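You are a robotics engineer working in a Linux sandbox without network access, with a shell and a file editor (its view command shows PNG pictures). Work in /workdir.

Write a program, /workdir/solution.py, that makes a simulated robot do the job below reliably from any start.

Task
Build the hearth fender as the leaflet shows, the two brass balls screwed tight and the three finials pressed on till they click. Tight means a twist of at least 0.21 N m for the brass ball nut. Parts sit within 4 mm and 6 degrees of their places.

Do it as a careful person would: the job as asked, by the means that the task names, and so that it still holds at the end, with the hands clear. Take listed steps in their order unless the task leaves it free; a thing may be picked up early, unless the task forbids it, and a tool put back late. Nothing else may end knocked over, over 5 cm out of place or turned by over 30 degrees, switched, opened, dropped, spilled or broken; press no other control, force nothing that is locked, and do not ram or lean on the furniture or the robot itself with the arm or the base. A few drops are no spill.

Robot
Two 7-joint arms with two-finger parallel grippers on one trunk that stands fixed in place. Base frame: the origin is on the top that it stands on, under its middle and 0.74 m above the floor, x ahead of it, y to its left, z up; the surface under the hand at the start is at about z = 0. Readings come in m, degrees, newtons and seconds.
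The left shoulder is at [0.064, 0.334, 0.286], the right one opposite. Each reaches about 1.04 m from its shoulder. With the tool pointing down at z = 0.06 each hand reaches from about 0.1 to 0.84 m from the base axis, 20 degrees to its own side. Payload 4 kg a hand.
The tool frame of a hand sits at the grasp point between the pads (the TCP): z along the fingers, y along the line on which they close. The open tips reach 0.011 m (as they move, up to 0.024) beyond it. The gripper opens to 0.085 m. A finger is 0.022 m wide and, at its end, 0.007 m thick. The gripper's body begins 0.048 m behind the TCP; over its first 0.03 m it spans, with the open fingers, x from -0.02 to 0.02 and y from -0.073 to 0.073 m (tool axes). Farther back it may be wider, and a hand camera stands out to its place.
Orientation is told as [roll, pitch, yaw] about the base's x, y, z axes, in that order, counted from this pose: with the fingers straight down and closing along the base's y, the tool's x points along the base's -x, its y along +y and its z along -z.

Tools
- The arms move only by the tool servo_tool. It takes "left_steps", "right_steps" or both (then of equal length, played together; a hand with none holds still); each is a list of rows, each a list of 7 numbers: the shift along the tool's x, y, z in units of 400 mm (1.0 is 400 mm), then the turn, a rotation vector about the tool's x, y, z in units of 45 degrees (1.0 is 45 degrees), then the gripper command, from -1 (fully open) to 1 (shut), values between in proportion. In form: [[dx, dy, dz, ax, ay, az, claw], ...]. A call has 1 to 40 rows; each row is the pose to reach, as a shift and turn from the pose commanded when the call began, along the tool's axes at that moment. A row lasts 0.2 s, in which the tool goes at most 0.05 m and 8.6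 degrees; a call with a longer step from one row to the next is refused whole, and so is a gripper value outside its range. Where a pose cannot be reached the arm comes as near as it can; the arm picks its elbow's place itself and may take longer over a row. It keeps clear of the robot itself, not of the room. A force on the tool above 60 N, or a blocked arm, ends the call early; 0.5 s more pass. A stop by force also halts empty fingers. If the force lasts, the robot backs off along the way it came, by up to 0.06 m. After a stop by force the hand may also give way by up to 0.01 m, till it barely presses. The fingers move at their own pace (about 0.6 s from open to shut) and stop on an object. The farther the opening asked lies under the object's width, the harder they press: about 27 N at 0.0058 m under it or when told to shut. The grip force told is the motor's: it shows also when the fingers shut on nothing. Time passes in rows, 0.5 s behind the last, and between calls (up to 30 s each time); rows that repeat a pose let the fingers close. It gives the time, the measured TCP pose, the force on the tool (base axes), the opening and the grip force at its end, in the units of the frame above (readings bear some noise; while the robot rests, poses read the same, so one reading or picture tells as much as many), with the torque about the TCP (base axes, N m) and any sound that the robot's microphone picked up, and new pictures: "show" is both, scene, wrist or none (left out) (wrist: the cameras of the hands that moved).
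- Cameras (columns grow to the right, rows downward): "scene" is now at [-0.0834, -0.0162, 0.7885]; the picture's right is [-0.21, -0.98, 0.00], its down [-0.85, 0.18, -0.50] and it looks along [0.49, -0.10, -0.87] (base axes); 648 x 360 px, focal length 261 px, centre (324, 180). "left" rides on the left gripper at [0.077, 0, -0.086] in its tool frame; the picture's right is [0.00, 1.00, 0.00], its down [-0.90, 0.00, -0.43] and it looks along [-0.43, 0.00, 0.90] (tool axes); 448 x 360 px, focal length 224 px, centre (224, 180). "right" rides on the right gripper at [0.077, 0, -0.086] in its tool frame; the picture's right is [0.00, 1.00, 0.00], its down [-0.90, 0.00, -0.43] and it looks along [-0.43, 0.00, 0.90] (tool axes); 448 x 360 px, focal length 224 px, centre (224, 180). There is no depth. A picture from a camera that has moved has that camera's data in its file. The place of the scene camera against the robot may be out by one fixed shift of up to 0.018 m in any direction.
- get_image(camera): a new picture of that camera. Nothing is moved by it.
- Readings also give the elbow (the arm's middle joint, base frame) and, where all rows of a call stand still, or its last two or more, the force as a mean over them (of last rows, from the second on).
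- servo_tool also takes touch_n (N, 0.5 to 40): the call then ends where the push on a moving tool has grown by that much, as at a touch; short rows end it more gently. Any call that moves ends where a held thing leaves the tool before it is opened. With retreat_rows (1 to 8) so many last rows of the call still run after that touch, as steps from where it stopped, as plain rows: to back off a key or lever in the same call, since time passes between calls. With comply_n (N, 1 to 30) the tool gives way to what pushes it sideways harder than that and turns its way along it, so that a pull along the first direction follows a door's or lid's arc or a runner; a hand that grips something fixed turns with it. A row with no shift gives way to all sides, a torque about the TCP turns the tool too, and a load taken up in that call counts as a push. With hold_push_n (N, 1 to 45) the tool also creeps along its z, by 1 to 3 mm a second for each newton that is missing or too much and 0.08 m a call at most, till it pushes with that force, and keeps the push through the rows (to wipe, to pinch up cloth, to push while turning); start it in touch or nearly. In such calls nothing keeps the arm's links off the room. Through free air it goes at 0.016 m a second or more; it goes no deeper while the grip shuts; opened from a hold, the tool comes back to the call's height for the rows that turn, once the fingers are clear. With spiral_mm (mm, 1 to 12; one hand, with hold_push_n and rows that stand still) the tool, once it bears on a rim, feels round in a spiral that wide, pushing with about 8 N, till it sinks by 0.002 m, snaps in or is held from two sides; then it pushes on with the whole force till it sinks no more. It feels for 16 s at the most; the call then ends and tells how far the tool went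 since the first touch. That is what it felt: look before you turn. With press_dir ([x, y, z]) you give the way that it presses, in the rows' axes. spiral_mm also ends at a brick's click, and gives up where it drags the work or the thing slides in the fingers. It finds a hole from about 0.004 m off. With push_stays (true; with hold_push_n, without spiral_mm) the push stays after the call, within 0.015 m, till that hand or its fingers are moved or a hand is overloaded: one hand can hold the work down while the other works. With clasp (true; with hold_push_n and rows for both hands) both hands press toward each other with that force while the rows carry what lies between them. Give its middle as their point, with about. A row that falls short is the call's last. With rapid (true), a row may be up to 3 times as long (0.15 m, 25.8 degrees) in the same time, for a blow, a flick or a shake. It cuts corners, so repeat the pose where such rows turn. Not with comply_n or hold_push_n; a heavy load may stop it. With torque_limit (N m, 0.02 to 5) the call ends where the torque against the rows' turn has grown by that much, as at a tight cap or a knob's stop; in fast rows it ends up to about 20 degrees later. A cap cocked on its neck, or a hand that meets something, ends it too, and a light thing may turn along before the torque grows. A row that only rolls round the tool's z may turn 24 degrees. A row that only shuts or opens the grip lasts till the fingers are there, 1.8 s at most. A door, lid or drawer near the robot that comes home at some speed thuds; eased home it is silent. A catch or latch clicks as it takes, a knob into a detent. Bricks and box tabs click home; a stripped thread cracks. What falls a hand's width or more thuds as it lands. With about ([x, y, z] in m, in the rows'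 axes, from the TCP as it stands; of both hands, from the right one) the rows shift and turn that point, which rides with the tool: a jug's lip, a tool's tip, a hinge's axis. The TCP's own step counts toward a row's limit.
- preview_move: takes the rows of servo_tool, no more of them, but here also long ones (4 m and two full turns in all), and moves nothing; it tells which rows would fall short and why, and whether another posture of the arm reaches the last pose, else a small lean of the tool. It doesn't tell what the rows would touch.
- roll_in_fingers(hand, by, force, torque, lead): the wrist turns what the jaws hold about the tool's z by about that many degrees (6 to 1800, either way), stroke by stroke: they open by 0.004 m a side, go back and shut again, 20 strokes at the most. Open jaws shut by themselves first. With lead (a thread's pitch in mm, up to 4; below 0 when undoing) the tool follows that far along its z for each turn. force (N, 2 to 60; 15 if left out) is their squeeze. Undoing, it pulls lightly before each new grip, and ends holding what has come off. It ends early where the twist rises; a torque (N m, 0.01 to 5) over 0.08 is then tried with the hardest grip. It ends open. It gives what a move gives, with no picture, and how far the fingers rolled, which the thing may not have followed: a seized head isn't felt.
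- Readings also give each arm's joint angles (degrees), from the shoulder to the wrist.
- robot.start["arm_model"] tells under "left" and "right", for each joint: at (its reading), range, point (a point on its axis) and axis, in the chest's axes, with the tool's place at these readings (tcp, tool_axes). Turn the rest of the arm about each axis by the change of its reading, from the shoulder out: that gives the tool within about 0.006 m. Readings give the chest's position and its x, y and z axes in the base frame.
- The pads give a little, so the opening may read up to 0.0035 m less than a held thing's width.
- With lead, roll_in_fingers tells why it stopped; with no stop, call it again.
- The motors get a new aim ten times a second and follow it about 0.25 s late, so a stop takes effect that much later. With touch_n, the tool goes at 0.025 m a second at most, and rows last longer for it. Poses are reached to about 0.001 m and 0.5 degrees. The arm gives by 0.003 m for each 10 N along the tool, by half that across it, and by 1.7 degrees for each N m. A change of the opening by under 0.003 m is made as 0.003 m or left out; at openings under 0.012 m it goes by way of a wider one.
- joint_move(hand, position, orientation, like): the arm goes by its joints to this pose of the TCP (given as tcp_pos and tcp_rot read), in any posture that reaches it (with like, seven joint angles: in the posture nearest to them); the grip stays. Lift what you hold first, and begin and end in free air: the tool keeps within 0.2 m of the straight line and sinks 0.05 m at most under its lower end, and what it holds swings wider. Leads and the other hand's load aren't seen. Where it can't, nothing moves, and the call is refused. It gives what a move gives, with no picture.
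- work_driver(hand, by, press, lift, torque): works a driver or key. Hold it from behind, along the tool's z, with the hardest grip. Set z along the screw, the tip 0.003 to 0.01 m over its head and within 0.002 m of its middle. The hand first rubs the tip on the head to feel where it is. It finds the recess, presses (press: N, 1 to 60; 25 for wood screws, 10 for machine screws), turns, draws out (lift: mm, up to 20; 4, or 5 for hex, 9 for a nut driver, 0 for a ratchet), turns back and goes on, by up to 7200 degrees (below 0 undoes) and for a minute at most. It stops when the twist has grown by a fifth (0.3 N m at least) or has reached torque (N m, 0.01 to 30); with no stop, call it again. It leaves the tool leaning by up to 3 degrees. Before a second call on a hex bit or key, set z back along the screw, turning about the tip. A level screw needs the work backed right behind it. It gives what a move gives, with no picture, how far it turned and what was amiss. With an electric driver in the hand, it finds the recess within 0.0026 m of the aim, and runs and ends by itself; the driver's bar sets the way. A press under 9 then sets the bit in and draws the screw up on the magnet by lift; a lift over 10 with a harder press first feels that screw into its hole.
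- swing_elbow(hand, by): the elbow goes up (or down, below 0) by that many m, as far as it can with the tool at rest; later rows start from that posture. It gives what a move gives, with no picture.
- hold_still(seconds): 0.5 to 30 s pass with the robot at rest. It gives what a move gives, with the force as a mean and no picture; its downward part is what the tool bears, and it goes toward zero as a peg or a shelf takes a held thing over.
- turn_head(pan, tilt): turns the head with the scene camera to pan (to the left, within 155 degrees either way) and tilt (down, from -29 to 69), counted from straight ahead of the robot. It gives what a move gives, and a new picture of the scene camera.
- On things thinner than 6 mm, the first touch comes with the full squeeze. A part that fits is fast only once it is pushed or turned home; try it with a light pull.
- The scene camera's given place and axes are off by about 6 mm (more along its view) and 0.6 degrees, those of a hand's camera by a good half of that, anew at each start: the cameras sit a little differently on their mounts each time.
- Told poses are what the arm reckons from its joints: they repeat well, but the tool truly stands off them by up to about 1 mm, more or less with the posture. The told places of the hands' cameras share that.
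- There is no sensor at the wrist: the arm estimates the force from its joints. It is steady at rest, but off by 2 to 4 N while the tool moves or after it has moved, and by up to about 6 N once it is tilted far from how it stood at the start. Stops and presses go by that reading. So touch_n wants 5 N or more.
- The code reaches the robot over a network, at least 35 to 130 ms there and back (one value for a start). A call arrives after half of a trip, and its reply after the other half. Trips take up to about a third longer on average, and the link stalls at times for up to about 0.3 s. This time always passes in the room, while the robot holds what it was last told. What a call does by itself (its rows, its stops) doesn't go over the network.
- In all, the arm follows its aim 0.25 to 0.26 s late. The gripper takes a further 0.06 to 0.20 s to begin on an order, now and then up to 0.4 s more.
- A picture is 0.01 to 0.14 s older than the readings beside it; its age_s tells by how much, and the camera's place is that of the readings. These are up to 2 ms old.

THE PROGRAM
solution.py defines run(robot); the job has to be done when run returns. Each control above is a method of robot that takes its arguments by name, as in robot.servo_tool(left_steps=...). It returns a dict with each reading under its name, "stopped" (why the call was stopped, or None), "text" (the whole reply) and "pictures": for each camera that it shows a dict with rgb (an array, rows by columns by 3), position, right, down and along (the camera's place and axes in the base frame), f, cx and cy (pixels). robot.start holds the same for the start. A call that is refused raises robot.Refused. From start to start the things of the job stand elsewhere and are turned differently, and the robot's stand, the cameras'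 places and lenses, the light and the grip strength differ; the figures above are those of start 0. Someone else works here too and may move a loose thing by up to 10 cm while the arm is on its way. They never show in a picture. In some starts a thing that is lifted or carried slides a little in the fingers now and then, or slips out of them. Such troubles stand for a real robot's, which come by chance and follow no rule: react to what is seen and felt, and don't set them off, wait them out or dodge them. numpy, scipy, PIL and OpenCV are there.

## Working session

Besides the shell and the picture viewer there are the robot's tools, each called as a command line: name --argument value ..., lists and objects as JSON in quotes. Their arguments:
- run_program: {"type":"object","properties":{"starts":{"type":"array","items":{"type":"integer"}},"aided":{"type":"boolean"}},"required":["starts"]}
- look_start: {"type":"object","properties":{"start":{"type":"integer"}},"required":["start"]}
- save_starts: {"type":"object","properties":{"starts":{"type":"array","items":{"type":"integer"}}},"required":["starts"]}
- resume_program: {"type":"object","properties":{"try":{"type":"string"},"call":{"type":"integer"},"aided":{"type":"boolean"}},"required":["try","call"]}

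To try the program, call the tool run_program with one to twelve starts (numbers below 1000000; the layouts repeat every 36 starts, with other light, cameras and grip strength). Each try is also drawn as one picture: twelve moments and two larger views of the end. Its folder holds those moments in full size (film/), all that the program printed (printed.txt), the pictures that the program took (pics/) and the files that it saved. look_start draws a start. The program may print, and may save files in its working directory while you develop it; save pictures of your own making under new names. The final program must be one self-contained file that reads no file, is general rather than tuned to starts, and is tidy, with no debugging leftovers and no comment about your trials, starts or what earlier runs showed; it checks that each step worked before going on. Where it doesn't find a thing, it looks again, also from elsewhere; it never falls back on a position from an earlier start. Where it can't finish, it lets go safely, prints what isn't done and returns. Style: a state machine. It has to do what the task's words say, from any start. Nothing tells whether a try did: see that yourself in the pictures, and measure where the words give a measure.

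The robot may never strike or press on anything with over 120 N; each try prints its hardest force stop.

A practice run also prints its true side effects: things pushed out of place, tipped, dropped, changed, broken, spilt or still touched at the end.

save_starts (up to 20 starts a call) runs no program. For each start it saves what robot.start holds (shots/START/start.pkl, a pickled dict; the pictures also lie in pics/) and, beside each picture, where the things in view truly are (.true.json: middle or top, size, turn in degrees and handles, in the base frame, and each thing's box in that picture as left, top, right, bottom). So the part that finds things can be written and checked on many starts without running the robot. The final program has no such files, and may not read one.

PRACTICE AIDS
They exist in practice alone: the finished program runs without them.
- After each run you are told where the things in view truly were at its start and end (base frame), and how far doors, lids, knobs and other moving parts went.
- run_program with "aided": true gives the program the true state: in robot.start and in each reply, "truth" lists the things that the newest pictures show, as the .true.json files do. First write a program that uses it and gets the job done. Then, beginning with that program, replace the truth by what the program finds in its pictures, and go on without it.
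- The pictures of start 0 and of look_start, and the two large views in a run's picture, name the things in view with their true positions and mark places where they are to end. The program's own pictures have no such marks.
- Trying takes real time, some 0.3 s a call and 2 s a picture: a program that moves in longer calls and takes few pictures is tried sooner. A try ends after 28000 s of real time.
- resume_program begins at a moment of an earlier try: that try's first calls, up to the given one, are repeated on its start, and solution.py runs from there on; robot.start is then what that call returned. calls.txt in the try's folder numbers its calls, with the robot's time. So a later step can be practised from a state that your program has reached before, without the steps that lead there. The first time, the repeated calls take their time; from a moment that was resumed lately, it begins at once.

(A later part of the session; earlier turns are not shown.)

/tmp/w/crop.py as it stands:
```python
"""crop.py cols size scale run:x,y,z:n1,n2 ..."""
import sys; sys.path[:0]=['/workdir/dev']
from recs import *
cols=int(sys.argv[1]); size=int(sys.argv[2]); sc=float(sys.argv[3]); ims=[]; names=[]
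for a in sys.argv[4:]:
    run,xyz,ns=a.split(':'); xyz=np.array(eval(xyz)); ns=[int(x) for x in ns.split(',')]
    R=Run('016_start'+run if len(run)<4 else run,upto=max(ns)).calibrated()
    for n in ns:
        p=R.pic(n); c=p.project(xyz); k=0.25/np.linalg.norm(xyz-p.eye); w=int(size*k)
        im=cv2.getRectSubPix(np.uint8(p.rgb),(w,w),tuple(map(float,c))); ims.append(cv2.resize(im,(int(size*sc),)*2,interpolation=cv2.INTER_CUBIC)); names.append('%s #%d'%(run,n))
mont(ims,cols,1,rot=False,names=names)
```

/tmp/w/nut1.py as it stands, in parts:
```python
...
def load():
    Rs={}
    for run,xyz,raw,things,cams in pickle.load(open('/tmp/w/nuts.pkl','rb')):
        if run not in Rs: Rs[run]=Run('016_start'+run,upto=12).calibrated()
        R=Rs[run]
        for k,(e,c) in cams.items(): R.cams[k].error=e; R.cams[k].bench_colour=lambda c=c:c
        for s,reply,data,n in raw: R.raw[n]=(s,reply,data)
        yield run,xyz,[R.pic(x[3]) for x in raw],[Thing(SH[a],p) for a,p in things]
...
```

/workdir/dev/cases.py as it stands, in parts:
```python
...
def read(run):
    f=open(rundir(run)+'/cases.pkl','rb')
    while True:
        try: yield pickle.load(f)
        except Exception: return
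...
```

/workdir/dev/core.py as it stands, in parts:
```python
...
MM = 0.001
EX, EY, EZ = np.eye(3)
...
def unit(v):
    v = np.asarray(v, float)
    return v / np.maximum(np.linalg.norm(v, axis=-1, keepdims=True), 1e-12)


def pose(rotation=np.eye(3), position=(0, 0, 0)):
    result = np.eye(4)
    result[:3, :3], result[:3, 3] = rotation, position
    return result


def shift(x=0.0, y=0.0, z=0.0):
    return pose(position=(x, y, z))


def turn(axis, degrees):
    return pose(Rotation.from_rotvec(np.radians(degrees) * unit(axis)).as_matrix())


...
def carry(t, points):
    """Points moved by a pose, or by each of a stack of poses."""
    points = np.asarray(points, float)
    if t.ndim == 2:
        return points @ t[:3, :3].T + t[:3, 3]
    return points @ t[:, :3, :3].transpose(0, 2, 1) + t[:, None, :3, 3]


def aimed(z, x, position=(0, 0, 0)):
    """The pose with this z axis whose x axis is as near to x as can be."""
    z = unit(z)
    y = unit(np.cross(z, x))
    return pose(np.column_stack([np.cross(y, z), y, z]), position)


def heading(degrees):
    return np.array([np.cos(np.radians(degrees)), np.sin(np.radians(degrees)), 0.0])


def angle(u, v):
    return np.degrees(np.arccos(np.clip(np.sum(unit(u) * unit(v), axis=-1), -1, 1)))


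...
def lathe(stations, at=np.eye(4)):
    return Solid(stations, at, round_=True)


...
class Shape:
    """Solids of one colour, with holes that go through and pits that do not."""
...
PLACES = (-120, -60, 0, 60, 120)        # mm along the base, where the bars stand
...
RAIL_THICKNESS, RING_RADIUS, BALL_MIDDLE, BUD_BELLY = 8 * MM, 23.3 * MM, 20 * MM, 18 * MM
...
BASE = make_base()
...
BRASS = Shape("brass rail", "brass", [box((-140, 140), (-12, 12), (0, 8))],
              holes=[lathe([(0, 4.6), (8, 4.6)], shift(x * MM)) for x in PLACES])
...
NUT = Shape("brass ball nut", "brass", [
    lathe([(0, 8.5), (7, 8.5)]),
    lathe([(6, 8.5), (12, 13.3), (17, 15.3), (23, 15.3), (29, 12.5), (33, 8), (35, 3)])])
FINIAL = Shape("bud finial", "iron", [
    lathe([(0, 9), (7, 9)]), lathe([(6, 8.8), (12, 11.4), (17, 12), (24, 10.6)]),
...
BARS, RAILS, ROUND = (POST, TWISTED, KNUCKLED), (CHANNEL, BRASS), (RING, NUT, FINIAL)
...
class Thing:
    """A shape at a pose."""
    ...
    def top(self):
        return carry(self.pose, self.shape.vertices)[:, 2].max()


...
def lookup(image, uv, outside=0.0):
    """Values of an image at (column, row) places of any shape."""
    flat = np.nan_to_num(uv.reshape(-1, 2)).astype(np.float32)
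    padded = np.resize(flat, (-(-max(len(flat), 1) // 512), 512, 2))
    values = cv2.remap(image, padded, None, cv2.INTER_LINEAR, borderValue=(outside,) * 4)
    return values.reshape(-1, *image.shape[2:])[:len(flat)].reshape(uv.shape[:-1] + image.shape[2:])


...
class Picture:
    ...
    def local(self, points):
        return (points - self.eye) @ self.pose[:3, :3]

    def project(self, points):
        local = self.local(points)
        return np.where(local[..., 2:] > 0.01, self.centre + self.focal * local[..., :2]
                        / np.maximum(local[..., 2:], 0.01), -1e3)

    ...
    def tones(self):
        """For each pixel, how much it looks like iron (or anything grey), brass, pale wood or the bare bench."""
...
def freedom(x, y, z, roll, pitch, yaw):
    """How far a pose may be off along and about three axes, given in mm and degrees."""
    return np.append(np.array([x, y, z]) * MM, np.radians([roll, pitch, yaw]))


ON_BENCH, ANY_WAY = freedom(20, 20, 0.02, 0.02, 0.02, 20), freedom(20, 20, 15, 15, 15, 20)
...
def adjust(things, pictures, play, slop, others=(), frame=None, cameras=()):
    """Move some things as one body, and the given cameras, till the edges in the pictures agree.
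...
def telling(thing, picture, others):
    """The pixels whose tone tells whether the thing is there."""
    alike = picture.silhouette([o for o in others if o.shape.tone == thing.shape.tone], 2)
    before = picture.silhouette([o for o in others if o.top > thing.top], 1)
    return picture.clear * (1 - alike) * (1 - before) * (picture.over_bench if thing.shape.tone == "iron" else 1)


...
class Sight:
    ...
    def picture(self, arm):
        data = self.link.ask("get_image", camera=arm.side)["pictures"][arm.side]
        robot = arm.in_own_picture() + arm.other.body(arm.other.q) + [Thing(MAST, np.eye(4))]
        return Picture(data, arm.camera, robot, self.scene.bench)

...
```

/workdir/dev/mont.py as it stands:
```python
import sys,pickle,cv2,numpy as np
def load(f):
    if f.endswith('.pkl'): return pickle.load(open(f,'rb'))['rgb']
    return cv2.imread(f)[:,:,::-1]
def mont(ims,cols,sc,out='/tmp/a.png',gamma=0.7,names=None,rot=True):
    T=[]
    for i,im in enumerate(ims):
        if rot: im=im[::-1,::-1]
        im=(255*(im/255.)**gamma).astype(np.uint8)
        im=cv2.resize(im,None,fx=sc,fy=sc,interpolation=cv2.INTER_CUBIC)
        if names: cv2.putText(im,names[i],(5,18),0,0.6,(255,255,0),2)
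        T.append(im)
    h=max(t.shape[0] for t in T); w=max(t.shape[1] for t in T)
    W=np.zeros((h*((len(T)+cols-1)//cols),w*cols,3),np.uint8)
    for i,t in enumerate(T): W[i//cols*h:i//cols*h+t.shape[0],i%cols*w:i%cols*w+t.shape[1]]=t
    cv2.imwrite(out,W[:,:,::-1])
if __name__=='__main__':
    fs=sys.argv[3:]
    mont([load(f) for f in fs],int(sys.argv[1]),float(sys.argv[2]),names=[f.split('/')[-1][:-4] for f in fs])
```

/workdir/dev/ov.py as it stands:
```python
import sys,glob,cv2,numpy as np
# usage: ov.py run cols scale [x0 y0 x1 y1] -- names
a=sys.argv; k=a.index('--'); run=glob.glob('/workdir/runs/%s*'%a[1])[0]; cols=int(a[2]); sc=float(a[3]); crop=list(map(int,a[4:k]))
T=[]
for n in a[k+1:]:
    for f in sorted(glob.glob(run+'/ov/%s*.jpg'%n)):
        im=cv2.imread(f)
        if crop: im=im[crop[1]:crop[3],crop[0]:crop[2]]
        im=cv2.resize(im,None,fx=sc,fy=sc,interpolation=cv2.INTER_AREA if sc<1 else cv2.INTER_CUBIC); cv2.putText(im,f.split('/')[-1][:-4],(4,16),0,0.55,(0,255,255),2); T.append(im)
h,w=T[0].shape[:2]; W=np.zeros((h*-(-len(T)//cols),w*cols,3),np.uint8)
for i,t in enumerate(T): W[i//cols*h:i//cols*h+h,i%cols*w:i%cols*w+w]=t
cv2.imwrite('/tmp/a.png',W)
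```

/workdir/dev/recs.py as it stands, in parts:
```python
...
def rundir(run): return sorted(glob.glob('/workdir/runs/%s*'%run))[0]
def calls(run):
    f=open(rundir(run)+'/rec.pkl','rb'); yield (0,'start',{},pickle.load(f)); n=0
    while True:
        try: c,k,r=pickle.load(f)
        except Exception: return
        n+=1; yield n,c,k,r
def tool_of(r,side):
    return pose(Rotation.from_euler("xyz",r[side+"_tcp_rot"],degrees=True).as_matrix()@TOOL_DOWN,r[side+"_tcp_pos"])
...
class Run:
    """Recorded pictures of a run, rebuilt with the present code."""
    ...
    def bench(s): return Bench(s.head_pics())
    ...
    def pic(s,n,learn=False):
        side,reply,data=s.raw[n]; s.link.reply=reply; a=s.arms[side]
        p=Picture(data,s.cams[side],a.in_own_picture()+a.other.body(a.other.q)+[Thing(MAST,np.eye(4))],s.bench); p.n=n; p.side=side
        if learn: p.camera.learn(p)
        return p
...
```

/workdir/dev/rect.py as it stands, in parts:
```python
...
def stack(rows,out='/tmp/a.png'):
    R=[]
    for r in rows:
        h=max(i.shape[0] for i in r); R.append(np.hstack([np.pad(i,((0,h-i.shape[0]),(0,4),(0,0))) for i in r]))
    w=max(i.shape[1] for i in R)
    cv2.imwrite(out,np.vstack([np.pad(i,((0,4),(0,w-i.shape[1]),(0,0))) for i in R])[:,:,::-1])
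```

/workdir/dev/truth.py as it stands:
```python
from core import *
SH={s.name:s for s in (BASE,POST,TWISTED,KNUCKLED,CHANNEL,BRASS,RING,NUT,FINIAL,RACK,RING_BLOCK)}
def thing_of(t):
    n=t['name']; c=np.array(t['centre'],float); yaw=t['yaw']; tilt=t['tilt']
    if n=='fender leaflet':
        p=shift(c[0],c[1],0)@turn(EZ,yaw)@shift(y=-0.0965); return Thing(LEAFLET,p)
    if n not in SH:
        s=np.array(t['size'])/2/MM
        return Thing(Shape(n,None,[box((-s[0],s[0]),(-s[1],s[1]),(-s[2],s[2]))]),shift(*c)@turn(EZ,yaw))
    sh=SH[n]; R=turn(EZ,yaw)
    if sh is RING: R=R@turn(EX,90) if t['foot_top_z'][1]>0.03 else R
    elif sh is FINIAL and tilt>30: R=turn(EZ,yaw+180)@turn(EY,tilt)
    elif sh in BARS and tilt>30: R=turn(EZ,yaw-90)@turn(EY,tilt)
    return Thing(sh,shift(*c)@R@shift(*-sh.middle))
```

View /tmp/a.png

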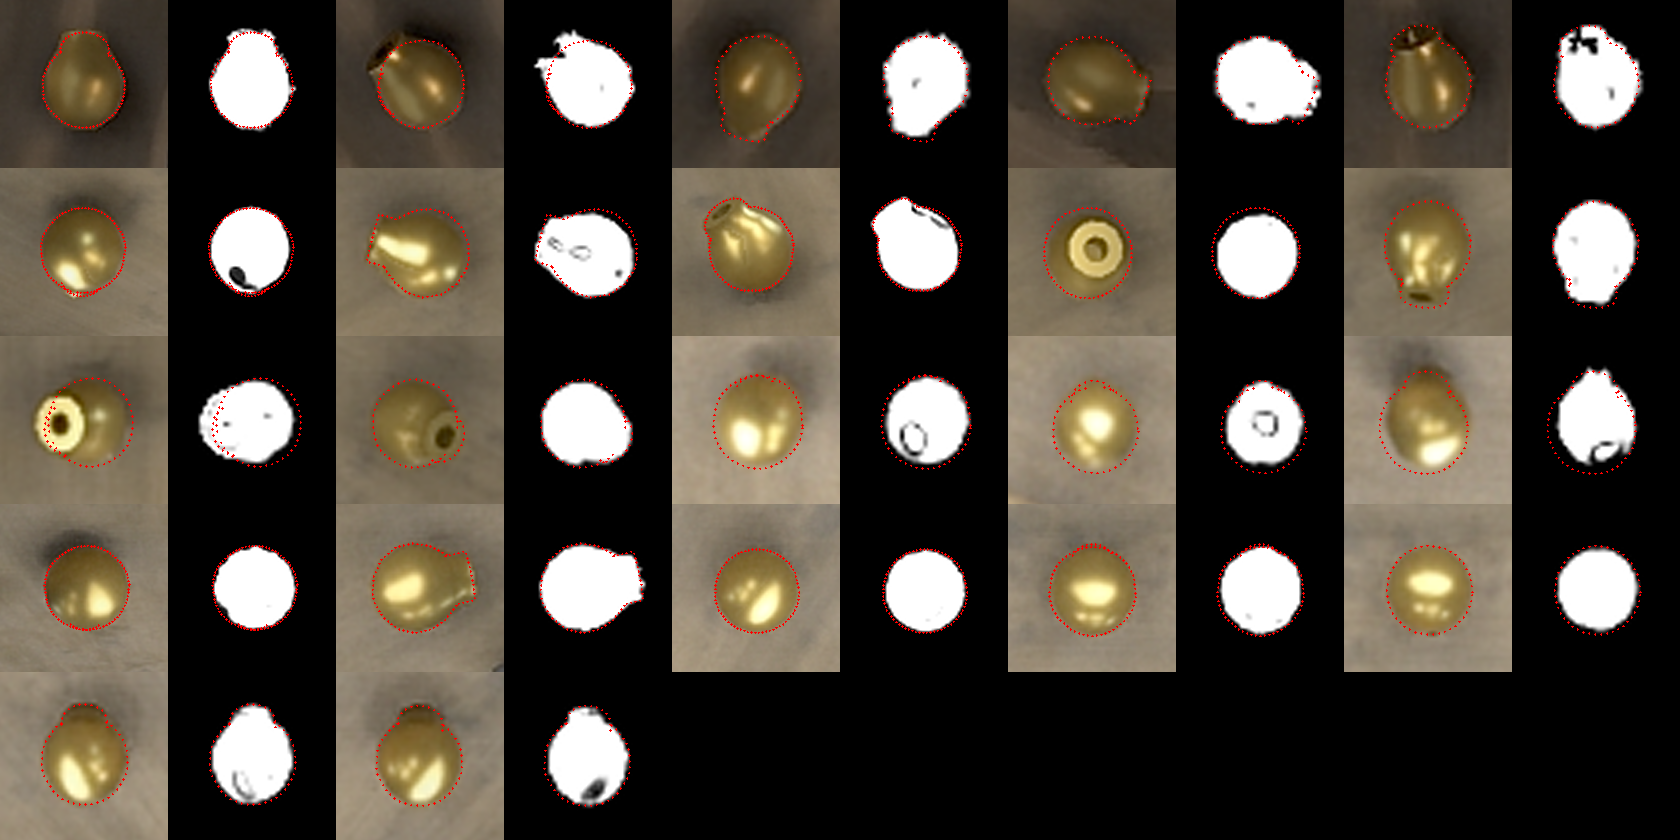

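```bash
cd /workdir && cat > /tmp/w/nut2.py <<'E'
from nut1 import *
def extents(nut,picture,others):
    centre=carry(nut.pose,(0,0,BALL_MIDDLE)); frame=aimed(centre-picture.eye,picture.pose[:3,0],centre)
    steps=np.arange(-80,81)*0.35*MM; grid=np.stack(np.meshgrid(steps,steps,0),-1)[:,:,0]
    uv=picture.project(carry(frame,grid)); usable=lookup(telling(nut,picture,others),uv)
    blobs=ndimage.label(ndimage.binary_fill_holes(lookup(picture.tones['brass'],uv)*usable>0.5))[0]
    blob=blobs==blobs[80,80]
    if not blobs[80,80] or usable[ndimage.binary_dilation(blob,iterations=3)].min()<0.5: return None
    return frame,(grid[blob]@WAYS.T).max(0)
WAYS=np.array([heading(a) for a in range(0,360,10)])
def misfits(shape,turns,views,nut,others):
    corners=carry(turns,shape.vertices-BALL_MIDDLE*EZ); basis=np.column_stack([np.ones(36),WAYS[:,:2]]); P=np.eye(36)-basis@np.linalg.pinv(basis); tot=0; n=0
    for p in views:
        e=extents(nut,p,others)
        if e is None: continue
        frame,ext=e; local=corners@frame[:3,:3]; local=local/(1+local[...,2:]/np.linalg.norm(frame[:3,3]-p.eye))
        tot=tot+((((local@WAYS.T).max(1)-ext)@P/MM)**2).mean(1); n+=1
    return np.sqrt(tot/n),n
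if __name__=='__main__':
  shape=NUT if len(sys.argv)<2 else Shape('n','brass',[lathe(eval(sys.argv[1]))])
  turns=np.array([np.eye(4)]+[turn(EZ,yaw)@turn(EY,tilt) for tilt in range(60,181,10) for yaw in range(0,360,10)]); ims=[]
  for run,xyz,views,others in load():
    t0=time.time(); nut=Thing(NUT,shift(*xyz[:2])); adjust([nut],views,ON_BENCH,7*MM,others); nut.pose=shift(z=-2*MM)@nut.pose
    m,n=misfits(shape,turns,views,nut,others); k=m[1:].argmin()+1; far=angle(turns[:,:3,2],turns[k,:3,2])>35; far[0]=0
    print(run,[p.n for p in views],'dips',[round(90-angle(p.eye-xyz,EZ)) for p in views],n,'%.1fs'%(time.time()-t0),'upright %.2f best %.2f'%(m[0],m[k]),turns[k,:3,2].round(2),'tilt %.0f'%angle(turns[k,:3,2],EZ),'rival %.2f'%m[far].min())
E
cd /tmp/w && python3 nut2.py; python3 nut2.py "[(0,8),(6,8.5),(12,12.7),(17,14.7),(21,15),(25,14.4),(29,12.5),(33,8.3),(35.5,3)]"
```

```text
41 [581, 585] dips [81, 60] 2 0.1s upright 1.36 best 0.44 [-0.34  0.93  0.17] tilt 80 rival 0.68
41 [595, 597, 599] dips [60, 61, 60] 3 0.1s upright 1.42 best 0.55 [-0.17  0.98  0.  ] tilt 90 rival 1.02
64 [613, 616] dips [36, 60] 2 0.1s upright 1.25 best 0.38 [-0.77 -0.64  0.  ] tilt 90 rival 0.52
64 [793, 798] dips [50, 61] 2 0.1s upright 1.00 best 0.29 [-0.41  0.49 -0.77] tilt 140 rival 0.64
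64 [808, 810, 812] dips [61, 61, 61] 3 0.1s upright 1.14 best 0.49 [-0.49  0.41 -0.77] tilt 140 rival 1.03
42 [705, 707, 710] dips [65, 56, 47] 3 0.1s upright 0.33 best 0.79 [-0.32  0.12 -0.94] tilt 160 rival 0.88
42 [732, 735] dips [25, 61] 2 0.1s upright 1.48 best 0.27 [0.47 0.81 0.34] tilt 70 rival 0.40
42 [780, 783] dips [69, 61] 2 0.1s upright 0.25 best 0.29 [-0.11 -0.13 -0.98] tilt 170 rival 0.85
42 [805, 807, 810] dips [80, 46, 46] 3 0.1s upright 0.37 best 0.76 [ 0. -0. -1.] tilt 180 rival 1.08
41 [581, 585] dips [81, 60] 2 0.1s upright 1.39 best 0.49 [-0.34  0.93  0.17] tilt 80 rival 0.68
41 [595, 597, 599] dips [60, 61, 60] 3 0.1s upright 1.43 best 0.58 [-0.17  0.98  0.  ] tilt 90 rival 1.03
64 [613, 616] dips [36, 60] 2 0.1s upright 1.34 best 0.34 [-0.77 -0.64  0.  ] tilt 90 rival 0.51
64 [793, 798] dips [50, 61] 2 0.1s upright 1.03 best 0.30 [-0.41  0.49 -0.77] tilt 140 rival 0.57
64 [808, 810, 812] dips [61, 61, 61] 3 0.1s upright 1.17 best 0.47 [-0.49  0.41 -0.77] tilt 140 rival 1.09
42 [705, 707, 710] dips [65, 56, 47] 3 0.1s upright 0.34 best 0.86 [-0.16  0.06 -0.98] tilt 170 rival 1.07
42 [732, 735] dips [25, 61] 2 0.1s upright 1.61 best 0.21 [0.47 0.81 0.34] tilt 70 rival 0.40
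42 [780, 783] dips [69, 61] 2 0.1s upright 0.21 best 0.29 [-0.11 -0.13 -0.98] tilt 170 rival 0.96
42 [805, 807, 810] dips [80, 46, 46] 3 0.1s upright 0.34 best 0.79 [ 0.  0. -1.] tilt 180 rival 1.17
```

```bash
cd /workdir && for r in 66 57 42 64; do echo "--- $r"; grep -n "move bud\|pre bud\|SETBACK\|Step 8\|height\|heard\|since the first\|== set_down\|  load" runs/016_start$r/log.txt | awk -F: '/move bud/{f=1} f' | sed -E 's/bud finial//; s/ support ([0-9.]+) like/ s\1/; s/ cost [0-9.]+//; s/ moved (\[[^]]*\]).*/ mv\1/; s/ cpu.*//; s/servo . t[0-9]+ (\[[^]]*\]).* g ([0-9.]+) /\1 g\2 /; s/ rot.*//; s/ +/ /g' | cut -c1-130 | head -34; done
```

```text
--- 66
731: move [0.103, 0.086, 0.012] z[0.98, 0.2, 0.02] 0.96 right to slot 13 grip [-0.015, -0.0, 0.026] lean 34 open 0.048
739:!! SETBACK the is not where it was
740: pre [0.103, 0.086, 0.012] z[0.98, 0.2, 0.02] 0.96 s0.14 [0.0, 0.0] mv[0.0, 0.0, 0.0]
763: move [0.427, -0.144, 0.012] z[0.99, 0.13, 0.02] 0.98 right to slot 13 grip [-0.016, -0.0, 0.024] lean 24 open 0.048
770: pre [0.427, -0.142, 0.012] z[0.99, 0.17, 0.02] 0.98 s0.65 [0.93, 0.0] mv[0.0, 0.5, -0.4]
785: load mid [-0.5, 0.5, -0.4]
794: height 1.0
796: #550 [0.3699, 0.1348, 0.2211] g0.0237 {'hold_push_n': 18} heard: snap
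797: height -0.5
801:PRINT Step 8: a is in place
803: move [0.173, 0.04, 0.012] z[0.98, -0.22, 0.02] 0.94 right to slot 14 grip [-0.016, 0.0, 0.024] lean 24 open 0.048
811: pre [0.173, 0.04, 0.012] z[0.97, -0.25, 0.02] 0.94 s0.68 [0.93, 0.0] mv[0.0, 0.8, 0.3]
827: load mid [0.2, 0.6, 0.1]
837: height 4.4
840: #579 [0.3432, 0.0883, 0.2176] g0.0227 {'hold_push_n': 26} heard: snap
841: height -5.5
845:PRINT Step 8: a is in place
847: move [0.274, -0.291, 0.012] z[-1.0, -0.06, 0.02] 1.00 left to [0.39, -0.118, 0.012] grip [-0.014, 0.0, 0.018] lean 1 open 0.0
855: pre [0.274, -0.29, 0.012] z[-0.99, -0.12, 0.02] 1.00 s0.73 [0.96, 0.01] mv[0.0, -2.2, -0.1]
862:!! SETBACK the has slipped out
882: move [0.269, -0.292, 0.012] z[-1.0, 0.0, 0.02] 0.94 left to [0.39, -0.082, 0.012] grip [-0.014, 0.0, 0.018] lean 1 open 0.048
888: pre [0.268, -0.292, 0.012] z[-1.0, -0.08, 0.02] 0.94 s0.7 [0.97, 0.0] mv[0.0, -1.9, 0.7]
899:== set_down
901: load mid [-0.2, -1.4, -0.2]
914: move [0.4, -0.1, 0.012] z[0.51, -0.86, 0.02] 0.81 right to slot 15 grip [-0.014, 0.0, 0.028] lean 44 open 0.048
921: pre [0.398, -0.099, 0.012] z[0.49, -0.87, 0.02] 0.81 s0.58 [0.97, 0.24] mv[-0.1, -0.6, -2.1]
936: load mid [0.0, 0.1, 0.0]
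945: #646 [0.3641, 0.1949, 0.2282] g0.0221 {'hold_push_n': 10, 'spiral_mm': 4} the right tool went since the first touch: [-0.0001
946: height 2.1
953: height -4.5
963: load mid [-0.1, 0.6, -0.1]
972: height 2.7
979: height -5.4
982:!! SETBACK the does not go in
--- 57
703: move [0.485, -0.129, 0.012] z[-0.75, 0.66, 0.02] 0.90 left to slot 13 grip [-0.016, 0.0, 0.024] lean 24 open 0.048
710: pre [0.486, -0.128, 0.012] z[-0.73, 0.68, 0.02] 0.90 s0.58 [0.93, 0.12] mv[-0.0, -0.3, -0.2]
726: load mid [0.0, -0.5, 0.0]
735: #499 [0.3158, 0.0613, 0.2287] g0.0233 {'hold_push_n': 10, 'spiral_mm': 4} the left tool went since the first touch: [-0.0019,
736: height 6.1
743: height -4.7
752: load mid [0.0, 0.2, -0.0]
762: height 1.2
769: height -4.6
772:!! SETBACK the has slipped out
775: #523 [0.3182, 0.0543, 0.2617] g0.0269 heard: thud
794: move [0.402, -0.147, 0.012] z[-0.91, 0.42, 0.02] 0.95 right to slot 13 grip [-0.015, 0.0, 0.022] lean 14 open 0.048
801: pre [0.4, -0.147, 0.012] z[-0.91, 0.4, 0.02] 0.95 s0.62 [0.98, 0.01] mv[0.1, 0.3, 1.8]
817: load mid [0.1, -0.6, 0.1]
826: height 1.3
828: #555 [0.3143, 0.0645, 0.219] g0.0235 {'hold_push_n': 18} heard: snap
829: height -0.2
833:PRINT Step 8: a is in place
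835: move [0.281, -0.414, 0.012] z[-0.66, 0.75, 0.02] 0.98 left to slot 14 grip [-0.015, 0.0, 0.022] lean 14 open 0.048
844: pre [0.284, -0.414, 0.012] z[-0.63, 0.77, 0.02] 0.98 s0.73 [0.97, 0.0] mv[-0.0, -1.4, -2.2]
859: load mid [0.1, 0.0, 0.1]
868: height 1.8
870: #582 [0.323, -0.003, 0.2194] g0.0235 {'hold_push_n': 18} heard: snap
871: height -0.4
875:PRINT Step 8: a is in place
926: #625 joint r t1567 [0.1105, -0.0703, 0.3404] [0.1, 11.7, 150.1] F [0.7, 2.2, -0.6] g 0.0852 heard: thud
--- 42
1209: move [0.208, -0.033, 0.012] z[-0.97, -0.25, 0.02] 0.97 left to slot 13 grip [-0.016, 0.0, 0.024] lean 24 open 0.048
1216: pre [0.211, -0.033, 0.012] z[-0.99, -0.17, 0.02] 0.97 s0.81 [0.98, 0.0] mv[-0.0, 3.0, -2.8]
1231: load mid [-0.1, -0.0, -0.0]
1240: height 0.7
1242: #866 [0.345, 0.1346, 0.2204] g0.0235 {'hold_push_n': 18} heard: snap
1243: height -0.8
1247:PRINT Step 8: a is in place
1249: move [0.204, -0.16, 0.012] z[0.41, -0.91, 0.02] 0.99 right to slot 14 grip [-0.012, -0.0, 0.029] lean 54 open 0.048
1257: pre [0.205, -0.158, 0.012] z[0.36, -0.93, 0.02] 0.99 s0.62 [0.99, 0.0] mv[-0.0, 3.1, -1.1]
1274: load mid [0.1, 0.0, 0.1]
1283: height -0.2
1285: #894 [0.323, 0.0653, 0.2257] g0.0235 {'hold_push_n': 18} heard: snap
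1286: height -1.7
1290:PRINT Step 8: a is in place
1292: move [0.366, -0.45, 0.012] z[-0.97, 0.22, 0.02] 0.99 right to slot 15 grip [-0.014, 0.0, 0.018] lean 1 open 0.048
1299: pre [0.368, -0.452, 0.012] z[-0.98, 0.2, 0.02] 0.99 s0.72 [0.98, 0.0] mv[-0.0, 1.6, -2.5]
1315: load mid [-0.1, 0.2, -0.0]
1324: height -1.5
1327: #921 [0.3189, 0.1845, 0.212] g0.0235 {'hold_push_n': 26} heard: snap
1328: height -4.1
1332:!! SETBACK the hand does not come clear
--- 64
1390: move [0.145, -0.194, 0.012] z[0.09, 1.0, 0.02] 0.99 right to slot 13 grip [-0.014, -0.0, 0.028] lean 44 open 0.048
1397: pre [0.145, -0.197, 0.012] z[0.11, 0.99, 0.02] 0.99 s0.52 [0.98, 0.05] mv[-0.1, 0.9, -3.4]
1413: load mid [-0.5, -0.6, -0.4]
1422: height 0.2
1424: #938 [0.4102, 0.1455, 0.2248] g0.0236 {'hold_push_n': 18} heard: snap
1425: height -1.7
1429:PRINT Step 8: a is in place
1431: move [0.392, -0.156, 0.012] z[0.56, 0.83, 0.02] 0.99 right to slot 14 grip [-0.015, 0.0, 0.026] lean 34 open 0.048
1438: pre [0.393, -0.159, 0.012] z[0.59, 0.8, 0.02] 0.99 s0.71 [0.95, 0.01] mv[-0.0, -2.4, -2.0]
1453: load mid [-0.4, -0.7, -0.3]
1462: height 0.2
1464: #964 [0.3912, 0.1004, 0.2235] g0.0236 {'hold_push_n': 18} heard: snap
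1465: height -1.3
1469:PRINT Step 8: a is in place
1471: move [0.44, -0.256, 0.012] z[-0.82, 0.58, 0.02] 1.00 left to slot 15 grip [-0.014, 0.0, 0.028] lean 44 open 0.048
1479: pre [0.441, -0.253, 0.012] z[-0.82, 0.57, 0.02] 1.00 s0.66 [0.99, 0.06] mv[0.0, -3.7, 0.9]
1495: load mid [0.0, -0.3, 0.0]
1504: #991 [0.4377, 0.2234, 0.2284] g0.0236 {'hold_push_n': 10, 'spiral_mm': 4} the left tool went since the first touch: [0.0046,
1505: height 2.7
1507: #992 [0.438, 0.2235, 0.2268] g0.0236 {'hold_push_n': 18} heard: snap
1508: height 1.1
1512:PRINT Step 8: a is in place
```

```bash
cd /workdir && sed -n '938,1000p' runs/016_start66/log.txt | sed -E 's/ t[0-9]+//; s/ cpu.*//; s/\{.touch_n.: ([0-9]+)\}/t\1/; s/stopped in row [0-9]+ \(.*hand\): //; s/ +/ /g' | cut -c1-210 | grep -v "^==\|pic\|joint" | head -44; python3 /tmp/w/crop.py 6 130 2.2 66:0.3641,0.1949,0.215:638,641,656,658,675,677 66:0.4,-0.1,0.012:627,630 2>&1 | tail -1; grep -n "pic" runs/016_start66/log.txt | awk -F: '$1>895 && $1<1010' | awk '{printf "%s ",$2}'
```

```text
 fender True 0.62 [-0.5, 4.4, 0.0] [0.0, 0.0, 0.6] 
 #642 servo r [0.3644, 0.1914, 0.2711] [0.2, 45.2, -94.3] F [0.8, 2.1, -1.7] g 0.0221 
 #643 servo r [0.3647, 0.1916, 0.2437] [0.2, 45.2, -93.9] F [1.1, 2.9, -2.0] g 0.0221 t8 
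 #644 servo r [0.3636, 0.1915, 0.2421] [-0.5, 45.0, -94.8] F [1.3, 3.0, -0.9] g 0.0221 t8 
 #645 servo r [0.3644, 0.192, 0.2394] [-0.2, 45.7, -94.6] F [1.4, 3.3, 0.5] g 0.0221 t8 TOUCH
 #646 servo r [0.3641, 0.1949, 0.2282] [0.1, 47.0, -94.2] F [1.4, 2.4, -0.7] g 0.0221 {'hold_push_n': 10, 'spiral_mm': 4} the right tool went since the first touch: [-0.0001, 0.0028, -0.011] / it sank and bears
 height 2.1
 #647 servo r [0.3651, 0.1966, 0.2266] [1.0, 48.2, -93.5] F [0.5, 0.1, 16.0] g 0.0224 {'hold_push_n': 18} 
 #648 servo r [0.3648, 0.197, 0.2218] [1.0, 48.7, -93.3] F [0.7, -1.0, 26.1] g 0.0221 {'hold_push_n': 26} 
 #649 servo r [0.3646, 0.197, 0.2216] [0.9, 49.1, -93.2] F [-0.1, -3.5, 33.6] g 0.0221 {'hold_push_n': 34} 
 #650 servo r [0.3647, 0.1969, 0.2214] [0.8, 49.6, -93.2] F [-0.8, -3.9, 40.8] g 0.0221 {'hold_push_n': 42} 
 #651 servo r [0.3648, 0.1971, 0.2216] [0.3, 48.7, -93.8] F [-0.4, -1.2, 23.7] g 0.0221 t8 
 height -4.5
 #652 servo r [0.3642, 0.1966, 0.2524] [0.2, 46.9, -94.1] F [1.4, 3.1, -0.7] g 0.0221 t15 
 #654 servo r [0.3642, 0.1911, 0.2708] [0.1, 45.1, -94.1] F [2.1, 2.2, -2.6] g 0.0221 
 put lean 45 cost 0.9
 #657 servo r [0.4355, 0.2617, 0.2711] [0.0, 44.9, -94.6] F [2.3, 0.9, -1.3] g 0.0221 
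 load mid [-0.1, 0.6, -0.1] rot [-0.0, -0.0, -0.0] 
 #659 servo r [0.3639, 0.1912, 0.2703] [-0.4, 44.8, -94.5] F [0.8, 2.6, -3.8] g 0.0221 
 fender True 0.61 [0.2, 1.3, 0.0] [0.0, 0.0, -0.9] 
 #661 servo r [0.3623, 0.1919, 0.27] [0.0, 45.4, -95.3] F [0.2, 1.8, -2.5] g 0.0221 
 #662 servo r [0.3634, 0.1919, 0.2438] [0.1, 44.9, -95.1] F [-0.7, 2.6, -1.7] g 0.0221 t8 
 #663 servo r [0.3625, 0.1918, 0.2422] [0.1, 44.9, -95.1] F [-0.3, 1.6, -1.8] g 0.0221 t8 
 #664 servo r [0.3636, 0.1947, 0.2288] [-0.2, 45.5, -95.2] F [2.3, 6.6, -2.4] g 0.0221 t8 TOUCH
 height 2.7
 #665 servo r [0.3644, 0.1946, 0.2218] [0.0, 46.3, -95.0] F [0.7, 3.4, 16.8] g 0.0221 {'hold_push_n': 18} 
 #666 servo r [0.3645, 0.1947, 0.2208] [0.1, 46.5, -94.9] F [-0.4, 0.8, 25.0] g 0.024 {'hold_push_n': 26} 
 #667 servo r [0.3645, 0.1948, 0.2207] [0.3, 46.9, -94.7] F [-1.3, -2.3, 34.2] g 0.024 {'hold_push_n': 34} 
 #668 servo r [0.3644, 0.1948, 0.2206] [0.4, 47.3, -94.6] F [-1.3, -3.6, 41.6] g 0.024 {'hold_push_n': 42} 
 #669 servo r [0.3641, 0.1948, 0.2207] [0.4, 46.6, -94.7] F [0.9, 1.2, 23.4] g 0.024 t8 
 height -5.4
 #670 servo r [0.3636, 0.1944, 0.2218] [-0.3, 45.2, -95.6] F [2.0, 4.2, -2.3] g 0.0227 t15 TOUCH
!! SETBACK the bud finial does not go in
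PRINT Setback: the bud finial does not go in
 #671 servo r [0.3638, 0.1944, 0.2221] [-0.6, 44.8, -95.7] F [2.4, 4.8, -3.7] g 0.0221 t15 TOUCH
 #672 servo r [0.3641, 0.1947, 0.2222] [-0.6, 44.7, -95.8] F [0.8, 0.3, -1.1] g 0.0323 
 #673 servo r [0.3597, 0.15, 0.2646] [-0.6, 44.7, -95.8] F [1.0, -0.1, 0.7] g 0.0323 t15 
 #674 servo r [0.3597, 0.1503, 0.2641] [-0.2, 45.3, -95.5] F [0.5, 1.0, 0.2] g 0.0851 
 fender base [0.361, 0.147, 0.023] z[0.0, 0.0, 1.0] 0.81
 leaflet [0.64, 0.136, 0.132] z[0.0, 0.0, 1.0] 0.94
 bar block [0.316, 0.444, 0.02] z[0.0, -0.0, 1.0] 0.46
KeyError: 638
#614 #619 #622 #628 #639 #641 #658 #660 #677 #680 #682 #684 #686 
```

```bash
cd /workdir && cat > /tmp/w/fin.py <<'E'
import sys; sys.path[:0]=['/workdir/dev']
from recs import *
np.set_printoptions(precision=1,suppress=True,linewidth=150)
def cases(run):
    f=open(rundir(run)+'/cases.pkl','rb')
    while True:
        try: yield pickle.load(f)
        except Exception: return
for run in sys.argv[1:]:
    C=[c for c in cases(run) if c['kind']=='fender' and c['load'][0] in('bud finial','brass ball nut')]
    if not any('finial' in c['load'][0] for c in C): continue
    nuts=[]; aim=None; k=0
    for n,c,kw,r in calls(run):
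        if isinstance(r,str) or n==0: continue
        cur=[x for x in C if x['n']<n]
        if not cur: continue
        cur=cur[-1]; s=cur['side']
        if n==cur['n']+1 and s+'_tcp_pos' in r: aim=(tool_of(r,s)@cur['load'][1])[:2,3]; done=False
        if c=='roll_in_fingers' and 'torque asked' in r['text']:
            p=np.array(r[s+'_tcp_pos'][:2]); nuts.append(p); print(run,'nut',s,'true-aim',(p-aim)*1000, 'span %.1f'%(1000*np.linalg.norm(nuts[0]-p)))
        if 'finial' in cur['load'][0] and kw.get('hold_push_n')==18 and len(nuts)==2:
            T=tool_of(r,s); p=(T@cur['load'][1])[:2,3]; pins=[nuts[0]+t*(nuts[1]-nuts[0]) for t in(.25,.5,.75)]; pin=min(pins,key=lambda x:np.linalg.norm(x-p))
            cl=unit(T[:2,1]); fw=unit(T[:2,2]); M=np.array([fw,cl])
            print('    finial',s,'lean %.0f'%angle(T[:3,2],-EZ),'(fwd,closing) true-aim',M@(p-aim)*1000,'true-bynuts',M@(p-pin)*1000,'snap' if 'snap' in r['text'] else '')
E
python3 /tmp/w/fin.py 016_start42 016_start57 016_start64 016_start66 015_start0 015_start1 015_start3 015_start7 015_start4 015_start10 015_start11
```

```text
016_start42 nut right true-aim [1.2 0.4] span 0.0
016_start42 nut left true-aim [-2.5  1.6] span 298.7
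    finial left lean 66 (fwd,closing) true-aim [-0.2 -1. ] true-bynuts [-27.8 -12.7] snap
    finial right lean 36 (fwd,closing) true-aim [0.9 1.1] true-bynuts [ 10.7 -29. ] snap
    finial right lean 91 (fwd,closing) true-aim [0.7 0.9] true-bynuts [ 5.3 15.5] 
016_start57 nut right true-aim [-2.6  2.1] span 0.0
016_start57 nut right true-aim [1.2 0.4] span 238.9
    finial left lean 67 (fwd,closing) true-aim [4.6 7.2] true-bynuts [7.5 5.6] 
    finial left lean 66 (fwd,closing) true-aim [2.1 3.9] true-bynuts [5.4 2.9] 
    finial right lean 76 (fwd,closing) true-aim [0.7 0.4] true-bynuts [ 2.3 -0.2] snap
    finial left lean 76 (fwd,closing) true-aim [-0.  -0.4] true-bynuts [ 4.2 -1.8] snap
016_start64 nut left true-aim [1.9 2. ] span 0.0
016_start64 nut left true-aim [2.3 0.9] span 238.5
    finial right lean 46 (fwd,closing) true-aim [2.8 0.5] true-bynuts [-1.2  0.8] snap
    finial right lean 56 (fwd,closing) true-aim [ 0.8 -1.1] true-bynuts [0.5 1.6] snap
    finial left lean 45 (fwd,closing) true-aim [0.7 6.5] true-bynuts [4.9 3.2] snap
016_start66 nut right true-aim [-1.4  0.4] span 0.0
016_start66 nut left true-aim [ 0.  -0.5] span 240.1
    finial right lean 66 (fwd,closing) true-aim [1.  1.2] true-bynuts [-0.2  0.5] snap
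    finial right lean 66 (fwd,closing) true-aim [-1.   1.3] true-bynuts [4.3 0.5] 
    finial right lean 48 (fwd,closing) true-aim [6.7 0.5] true-bynuts [5.4 1.5] 
    finial right lean 46 (fwd,closing) true-aim [3.3 1.8] true-bynuts [2.3 1.4] 
015_start0 nut right true-aim [0.5 0.5] span 0.0
015_start0 nut right true-aim [ 0.4 -1. ] span 240.7
    finial left lean 91 (fwd,closing) true-aim [1.2 0.8] true-bynuts [3.6 0.8] snap
015_start1 nut left true-aim [-1.4  2.1] span 0.0
015_start1 nut left true-aim [-2.1  0.8] span 240.5
    finial right lean 91 (fwd,closing) true-aim [ 1.9 -0.3] true-bynuts [ 1.  -0.8] snap
015_start3 nut right true-aim [ 0.8 -1.1] span 0.0
015_start3 nut right true-aim [ 1.4 -2.3] span 239.8
    finial right lean 91 (fwd,closing) true-aim [0.1 0.1] true-bynuts [1.8 1.5] snap
015_start7 nut right true-aim [-0.3  1. ] span 0.0
015_start7 nut left true-aim [0.6 0.6] span 241.0
    finial right lean 91 (fwd,closing) true-aim [0.5 1.7] true-bynuts [2.  0.1] snap
015_start10 nut left true-aim [-0.7  1.4] span 0.0
015_start10 nut right true-aim [-1.2  1.5] span 240.0
    finial left lean 1 (fwd,closing) true-aim [0.7 0.6] true-bynuts [0.9 1.1] snap
015_start11 nut right true-aim [ 0.8 -1.1] span 0.0
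015_start11 nut right true-aim [-0.6 -0. ] span 240.2
    finial right lean 0 (fwd,closing) true-aim [2.  2.4] true-bynuts [2.  1.6] snap
```

```bash
cd /workdir && cat dev/cases.py | head -40
```

```text
import os; os.environ['OPENBLAS_NUM_THREADS']='1'
import sys; sys.path[:0]=['/workdir/dev']
from recs import *
cv2.setNumThreads(1)
def read(run):
    f=open(rundir(run)+'/cases.pkl','rb')
    while True:
        try: yield pickle.load(f)
        except Exception: return
def cases(run,kinds):
    R=Run(run+'/' if False else run); R.bench; last=None
    for k,(e,c) in R.snap()['cams'].items(): R.cams[k].error=e; R.cams[k].bench_colour=lambda c=c:c
    for c in read(run):
        if c['kind']=='before lift': last=c
        if c['kind'] not in kinds: continue
        c['pick']=last; c['R']=R; c['run']=run
        c['T']=[Thing(SH[n],p) for n,p in c['things']]
        yield c
def true_load(c):
    sh=SH[c['load'][0]]; h=Thing(sh,c['tool']@c['load'][1]); x=[x for x in c['truth'] or () if sh.name in x['name']]
    if not x: return None
    x=min(x,key=lambda x:np.linalg.norm(h.middle-x['centre']))
    return x if np.linalg.norm(h.middle-x['centre'])<0.06 else None
```

```bash
cd /workdir && cat > /tmp/w/topdata.py <<'E'
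import sys; sys.path[:0]=['/workdir/dev']
from cases import *
out=[]
for run in sys.argv[1:]:
    C=[c for c in read(run) if c['kind'] in('fender','load')]
    if not any(c['load'][0]=='brass ball nut' for c in C): continue
    truth={}
    for n,c,kw,r in calls(run):
        if isinstance(r,str) or n==0: continue
        cur=[x for x in C if x['n']<n and x['kind']=='fender']
        if not cur: continue
        cur=cur[-1]; s=cur['side']
        if c=='roll_in_fingers' and 'torque asked' in r['text']: truth[cur['n']]=np.array(r[s+'_tcp_pos'][:2])
        if 'finial' in cur['load'][0] and kw.get('hold_push_n')==18 and 'snap' in r['text']: truth[cur['n']]=(tool_of(prev,s)@cur['load'][1])[:2,3]
        if 'left_tcp_pos' in r: prev={a:b for a,b in r.items() if a!='pictures'}
    R=Run(run)
    for i,c in enumerate(C):
        if c['n'] in truth:
            b=C[i-1]
            out.append(dict(c,run=run,true=truth[c['n']],raw=R.raw[c['n']],raw0=R.raw[b['n']],truth=None,bench=R.bench.top.pose,bounds=(R.bench.low,R.bench.high)))
pickle.dump(out,open('/tmp/w/top.pkl','wb')); print(len(out))
E
python3 /tmp/w/topdata.py 016_start41 016_start42 016_start57 016_start64 016_start66 015_start0 015_start1/ 015_start3 015_start7 015_start4 015_start10 015_start11
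cat > /tmp/w/top.py <<'E'
import sys; sys.path[:0]=['/workdir/dev']
from cases import *
np.set_printoptions(precision=1,suppress=True,linewidth=190)
TIPS=Shape('tips','iron',[lathe([(8,4),(17.5,4),(23,2)],shift(x*MM)) for x in PLACES[1:4]]+[lathe([(8,4),(20.5,4),(22,2.8)],shift(x*MM)) for x in PLACES[::4]])
Rs={}; E=[]
def each():
  for c in pickle.load(open('/tmp/w/top.pkl','rb')):
    if c['run'] not in Rs: Rs[c['run']]=Run(c['run'],upto=12)
    R=Rs[c['run']]; cam=R.cams[c['side']]; cam.error=c['error']; cam.bench_colour=lambda c=c:c['colour']
    R.raw[1]=c['raw']; R.raw[0]=c['raw0']; yield c,R.pic(1),R.pic(0)
if __name__=='__main__':
  for c,p,p0 in each():
    row=[]
    for variant in range(6):
        T=[Thing(SH[n],x) for n,x in c['things']]; mounted=[T[i] for i in c['slots'] if i is not None]; brass=[t for t in mounted if t.shape is BRASS][0]; base=[t for t in T if t.shape is BASE][0]
        held=Thing(SH[c['load'][0]],c['tool']@c['load'][1]); held0=Thing(held.shape,tool_of(c['raw0'][1],c['side'])@c['load'][1])
        x=min(PLACES,key=lambda x:np.linalg.norm(carry(brass.pose,(x*MM,0,0))[:2]-c['true']))
        tips=Thing(TIPS,brass.pose); bars=[t for t in mounted if t.shape in BARS]
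        guides=[None,mounted,[brass],[brass,tips],[brass,tips],mounted][variant]
        if guides:
            others=[t for t in T if t not in guides and not(tips in guides and t in bars)]+[held]
            adjust(guides,[p,p0] if variant>3 else [p],freedom(3,3,0.3,0.2,0.2,1.5),3*MM,others+[held0]*(variant>3))
        row.append((carry(brass.pose,(x*MM,0,0))[:2]-c['true'])*1000)
    E.append(np.linalg.norm(row,axis=1)); print(c['run'][4:],c['n'],c['load'][0][-6:],c['side'][0],E[-1],(brass.pose[:2,:2].T@row[4]))
  E=np.array(E); print('none, mounted, brass, brass+tips, 2 pics, mounted 2 pics'); print(np.median(E,0),np.percentile(E,90,0),E.max(0))
E
python3 /tmp/w/top.py
```

```text
Traceback (most recent call last):
  File "/tmp/w/topdata.py", line 5, in <module>
    C=[c for c in read(run) if c['kind'] in('fender','load')]
                  ~~~~^^^^^
  File "/workdir/dev/cases.py", line 6, in read
    f=open(rundir(run)+'/cases.pkl','rb')
NotADirectoryError: [Errno 20] Not a directory: '/workdir/runs/015_start1/calls.txt/cases.pkl'
Traceback (most recent call last):
  File "/tmp/w/top.py", line 12, in <module>
    for c,p,p0 in each():
                  ~~~~^^
  File "/tmp/w/top.py", line 7, in each
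    for c in pickle.load(open('/tmp/w/top.pkl','rb')):
                         ~~~~^^^^^^^^^^^^^^^^^^^^^^^
FileNotFoundError: [Errno 2] No such file or directory: '/tmp/w/top.pkl'
```

```bash
cd /workdir && python3 /tmp/w/topdata.py 016_start41 016_start42 016_start57 016_start64 016_start66 015_start0 015_start1 015_start3 015_start7 015_start4 015_start10 015_start11 && python3 /tmp/w/top.py
```

```text
35
start41 545 ll nut r [3.5 3.9 4.5 4.5 4.8 4.7] [-2.9 -3.9]
start42 684 ll nut r [2.7 1.2 1.3 1.2 1.1 1.2] [0.2 1.1]
start42 829 ll nut l [1.3 2.1 2.2 2.1 2.  2. ] [-1.  -1.7]
start42 861 finial l [0.9 0.7 1.3 0.4 0.1 0.7] [ 0.1 -0.1]
start42 889 finial r [3.1 2.2 4.  3.6 2.4 2. ] [0.1 2.4]
start57 440 ll nut r [2.7 2.6 2.7 2.6 2.7 2.4] [-1.9 -1.9]
start57 467 ll nut r [1.4 1.3 1.4 1.3 1.  0.9] [-0.4  0.9]
start57 550 finial r [1.6 0.9 2.4 1.8 1.7 0.8] [0.  1.7]
start57 577 finial l [2.3 1.  1.1 1.4 1.4 1. ] [0.2 1.4]
start64 584 ll nut l [4.3 2.8 3.  3.  3.3 3.1] [-2.2  2.4]
start64 905 ll nut l [2.2 3.  3.3 3.1 3.2 3. ] [-2.2  2.3]
start64 933 finial r [2.3 1.3 0.4 0.5 1.  0.6] [-1.   0.3]
start64 959 finial r [2.3 0.5 1.1 1.5 1.5 0.6] [-1.3  0.8]
start64 986 finial l [4.2 5.2 5.9 5.2 5.2 5.3] [1.7 4.9]
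start66 448 ll nut r [2.6 2.  2.  2.1 1.9 1.9] [-0.6 -1.8]
start66 500 ll nut l [1.5 0.2 0.5 0.4 0.7 0.4] [ 0.7 -0.1]
start66 545 finial r [1.  1.  1.9 1.3 1.2 1.2] [1.  0.7]
start0 531 ll nut r [0.5 1.  0.8 0.9 0.9 0.9] [0.8 0.4]
start0 565 ll nut r [1.4 0.9 1.  1.  1.1 1.1] [0.1 1.1]
start0 599 finial l [3.5 0.4 1.8 3.7 3.7 0.5] [-0.6 -3.7]
start1 467 ll nut l [1.2 1.6 1.5 1.4 1.1 1.2] [0.9 0.6]
start1 502 ll nut l [1.7 3.2 3.5 3.5 3.3 2.8] [1.2 3.1]
start1 538 finial r [1.7 0.3 1.  1.  1.  0.3] [ 0.7 -0.7]
start3 534 ll nut r [2.6 0.6 0.2 0.7 1.2 1.2] [-0.  -1.2]
start3 567 ll nut r [2.9 2.7 2.5 2.5 2.4 2.6] [-1.6 -1.8]
start3 604 finial r [3.6 1.4 1.5 3.4 3.2 1.4] [ 1.9 -2.6]
start7 503 ll nut r [2.4 1.4 1.7 1.5 1.5 1.5] [1.5 0. ]
start7 538 ll nut l [0.8 0.5 0.9 0.3 0.5 0.7] [-0.5  0. ]
start7 591 finial r [0.7 0.5 3.6 2.9 1.7 0.5] [-1.1  1.3]
start10 501 ll nut l [2.8 2.2 2.5 2.  2.2 2.4] [1.8 1.3]
start10 537 ll nut r [2.  1.1 1.2 1.1 0.5 0.8] [0.5 0.1]
start10 603 finial l [0.5 0.4 0.3 0.2 0.3 0.3] [-0.2 -0.2]
start11 511 ll nut r [0.8 0.8 1.  0.6 0.5 0.5] [-0.5 -0.1]
start11 546 ll nut r [1.  0.5 1.  0.5 0.2 0.3] [-0.2 -0. ]
start11 610 finial r [0.6 0.2 0.2 0.8 0.2 0.6] [-0.2  0.1]
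none, mounted, brass, brass+tips, 2 pics, mounted 2 pics
[2.  1.1 1.5 1.4 1.4 1.1] [3.5 2.9 3.5 3.6 3.3 2.9] [4.3 5.2 5.9 5.2 5.2 5.3]
```

```bash
cd /workdir && grep -n "pic" runs/016_start57/log.txt | awk -F: '$1>703 && $1<792' | awk '{printf "%s ",$2}'; python3 /tmp/w/crop.py 6 70 3.6 66:0.4,-0.1,0.012:619,622,628 66:0.3641,0.1949,0.215:680,682,684 && python3 dev/ov.py 016_start66 4 0.9 250 330 650 650 -- 0639_load 0658_load 0660_fender 2>&1 | tail -1; ls runs/016_start57/ov | awk '$1>"0480" && $1<"0525"' | tr '\n' ' '
```

```text
#481 #492 #494 #509 #511 #527 #529 #531 0481_pre.jpg 0492_load.jpg 0494_fender.jpg 0509_load.jpg 0511_fender.jpg 
```

```bash
cd /workdir && python3 - <<'E'
import cv2,numpy as np,sys
sys.path[:0]=['/workdir/dev']
from mont import mont
ims=[];names=[]
for r,n in(('66','0628_pre'),('66','0639_load'),('66','0641_fender'),('66','0658_load'),('57','0481_pre'),('57','0492_load'),('57','0494_fender'),('57','0509_load')):
    im=cv2.imread('runs/016_start%s/ov/%s.jpg'%(r,n))[:,:,::-1]; ims.append(im[250:560,290:600]); names.append(r+' '+n)
mont(ims,4,1.2,out='/tmp/b.png',gamma=1,rot=False,names=names)
E
python3 /tmp/w/crop.py 6 70 3.5 66:0.4,-0.1,0.012:619,622,628 66:0.3641,0.1949,0.215:680,682,684 && python3 -c "
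import cv2,numpy as np
a,b=cv2.imread('/tmp/a.png'),cv2.imread('/tmp/b.png'); w=max(a.shape[1],b.shape[1]); cv2.imwrite('/tmp/a.png',np.vstack([np.pad(x,((0,0),(0,w-x.shape[1]),(0,0))) for x in(a,b)]))"
```

```text
(no output)
```

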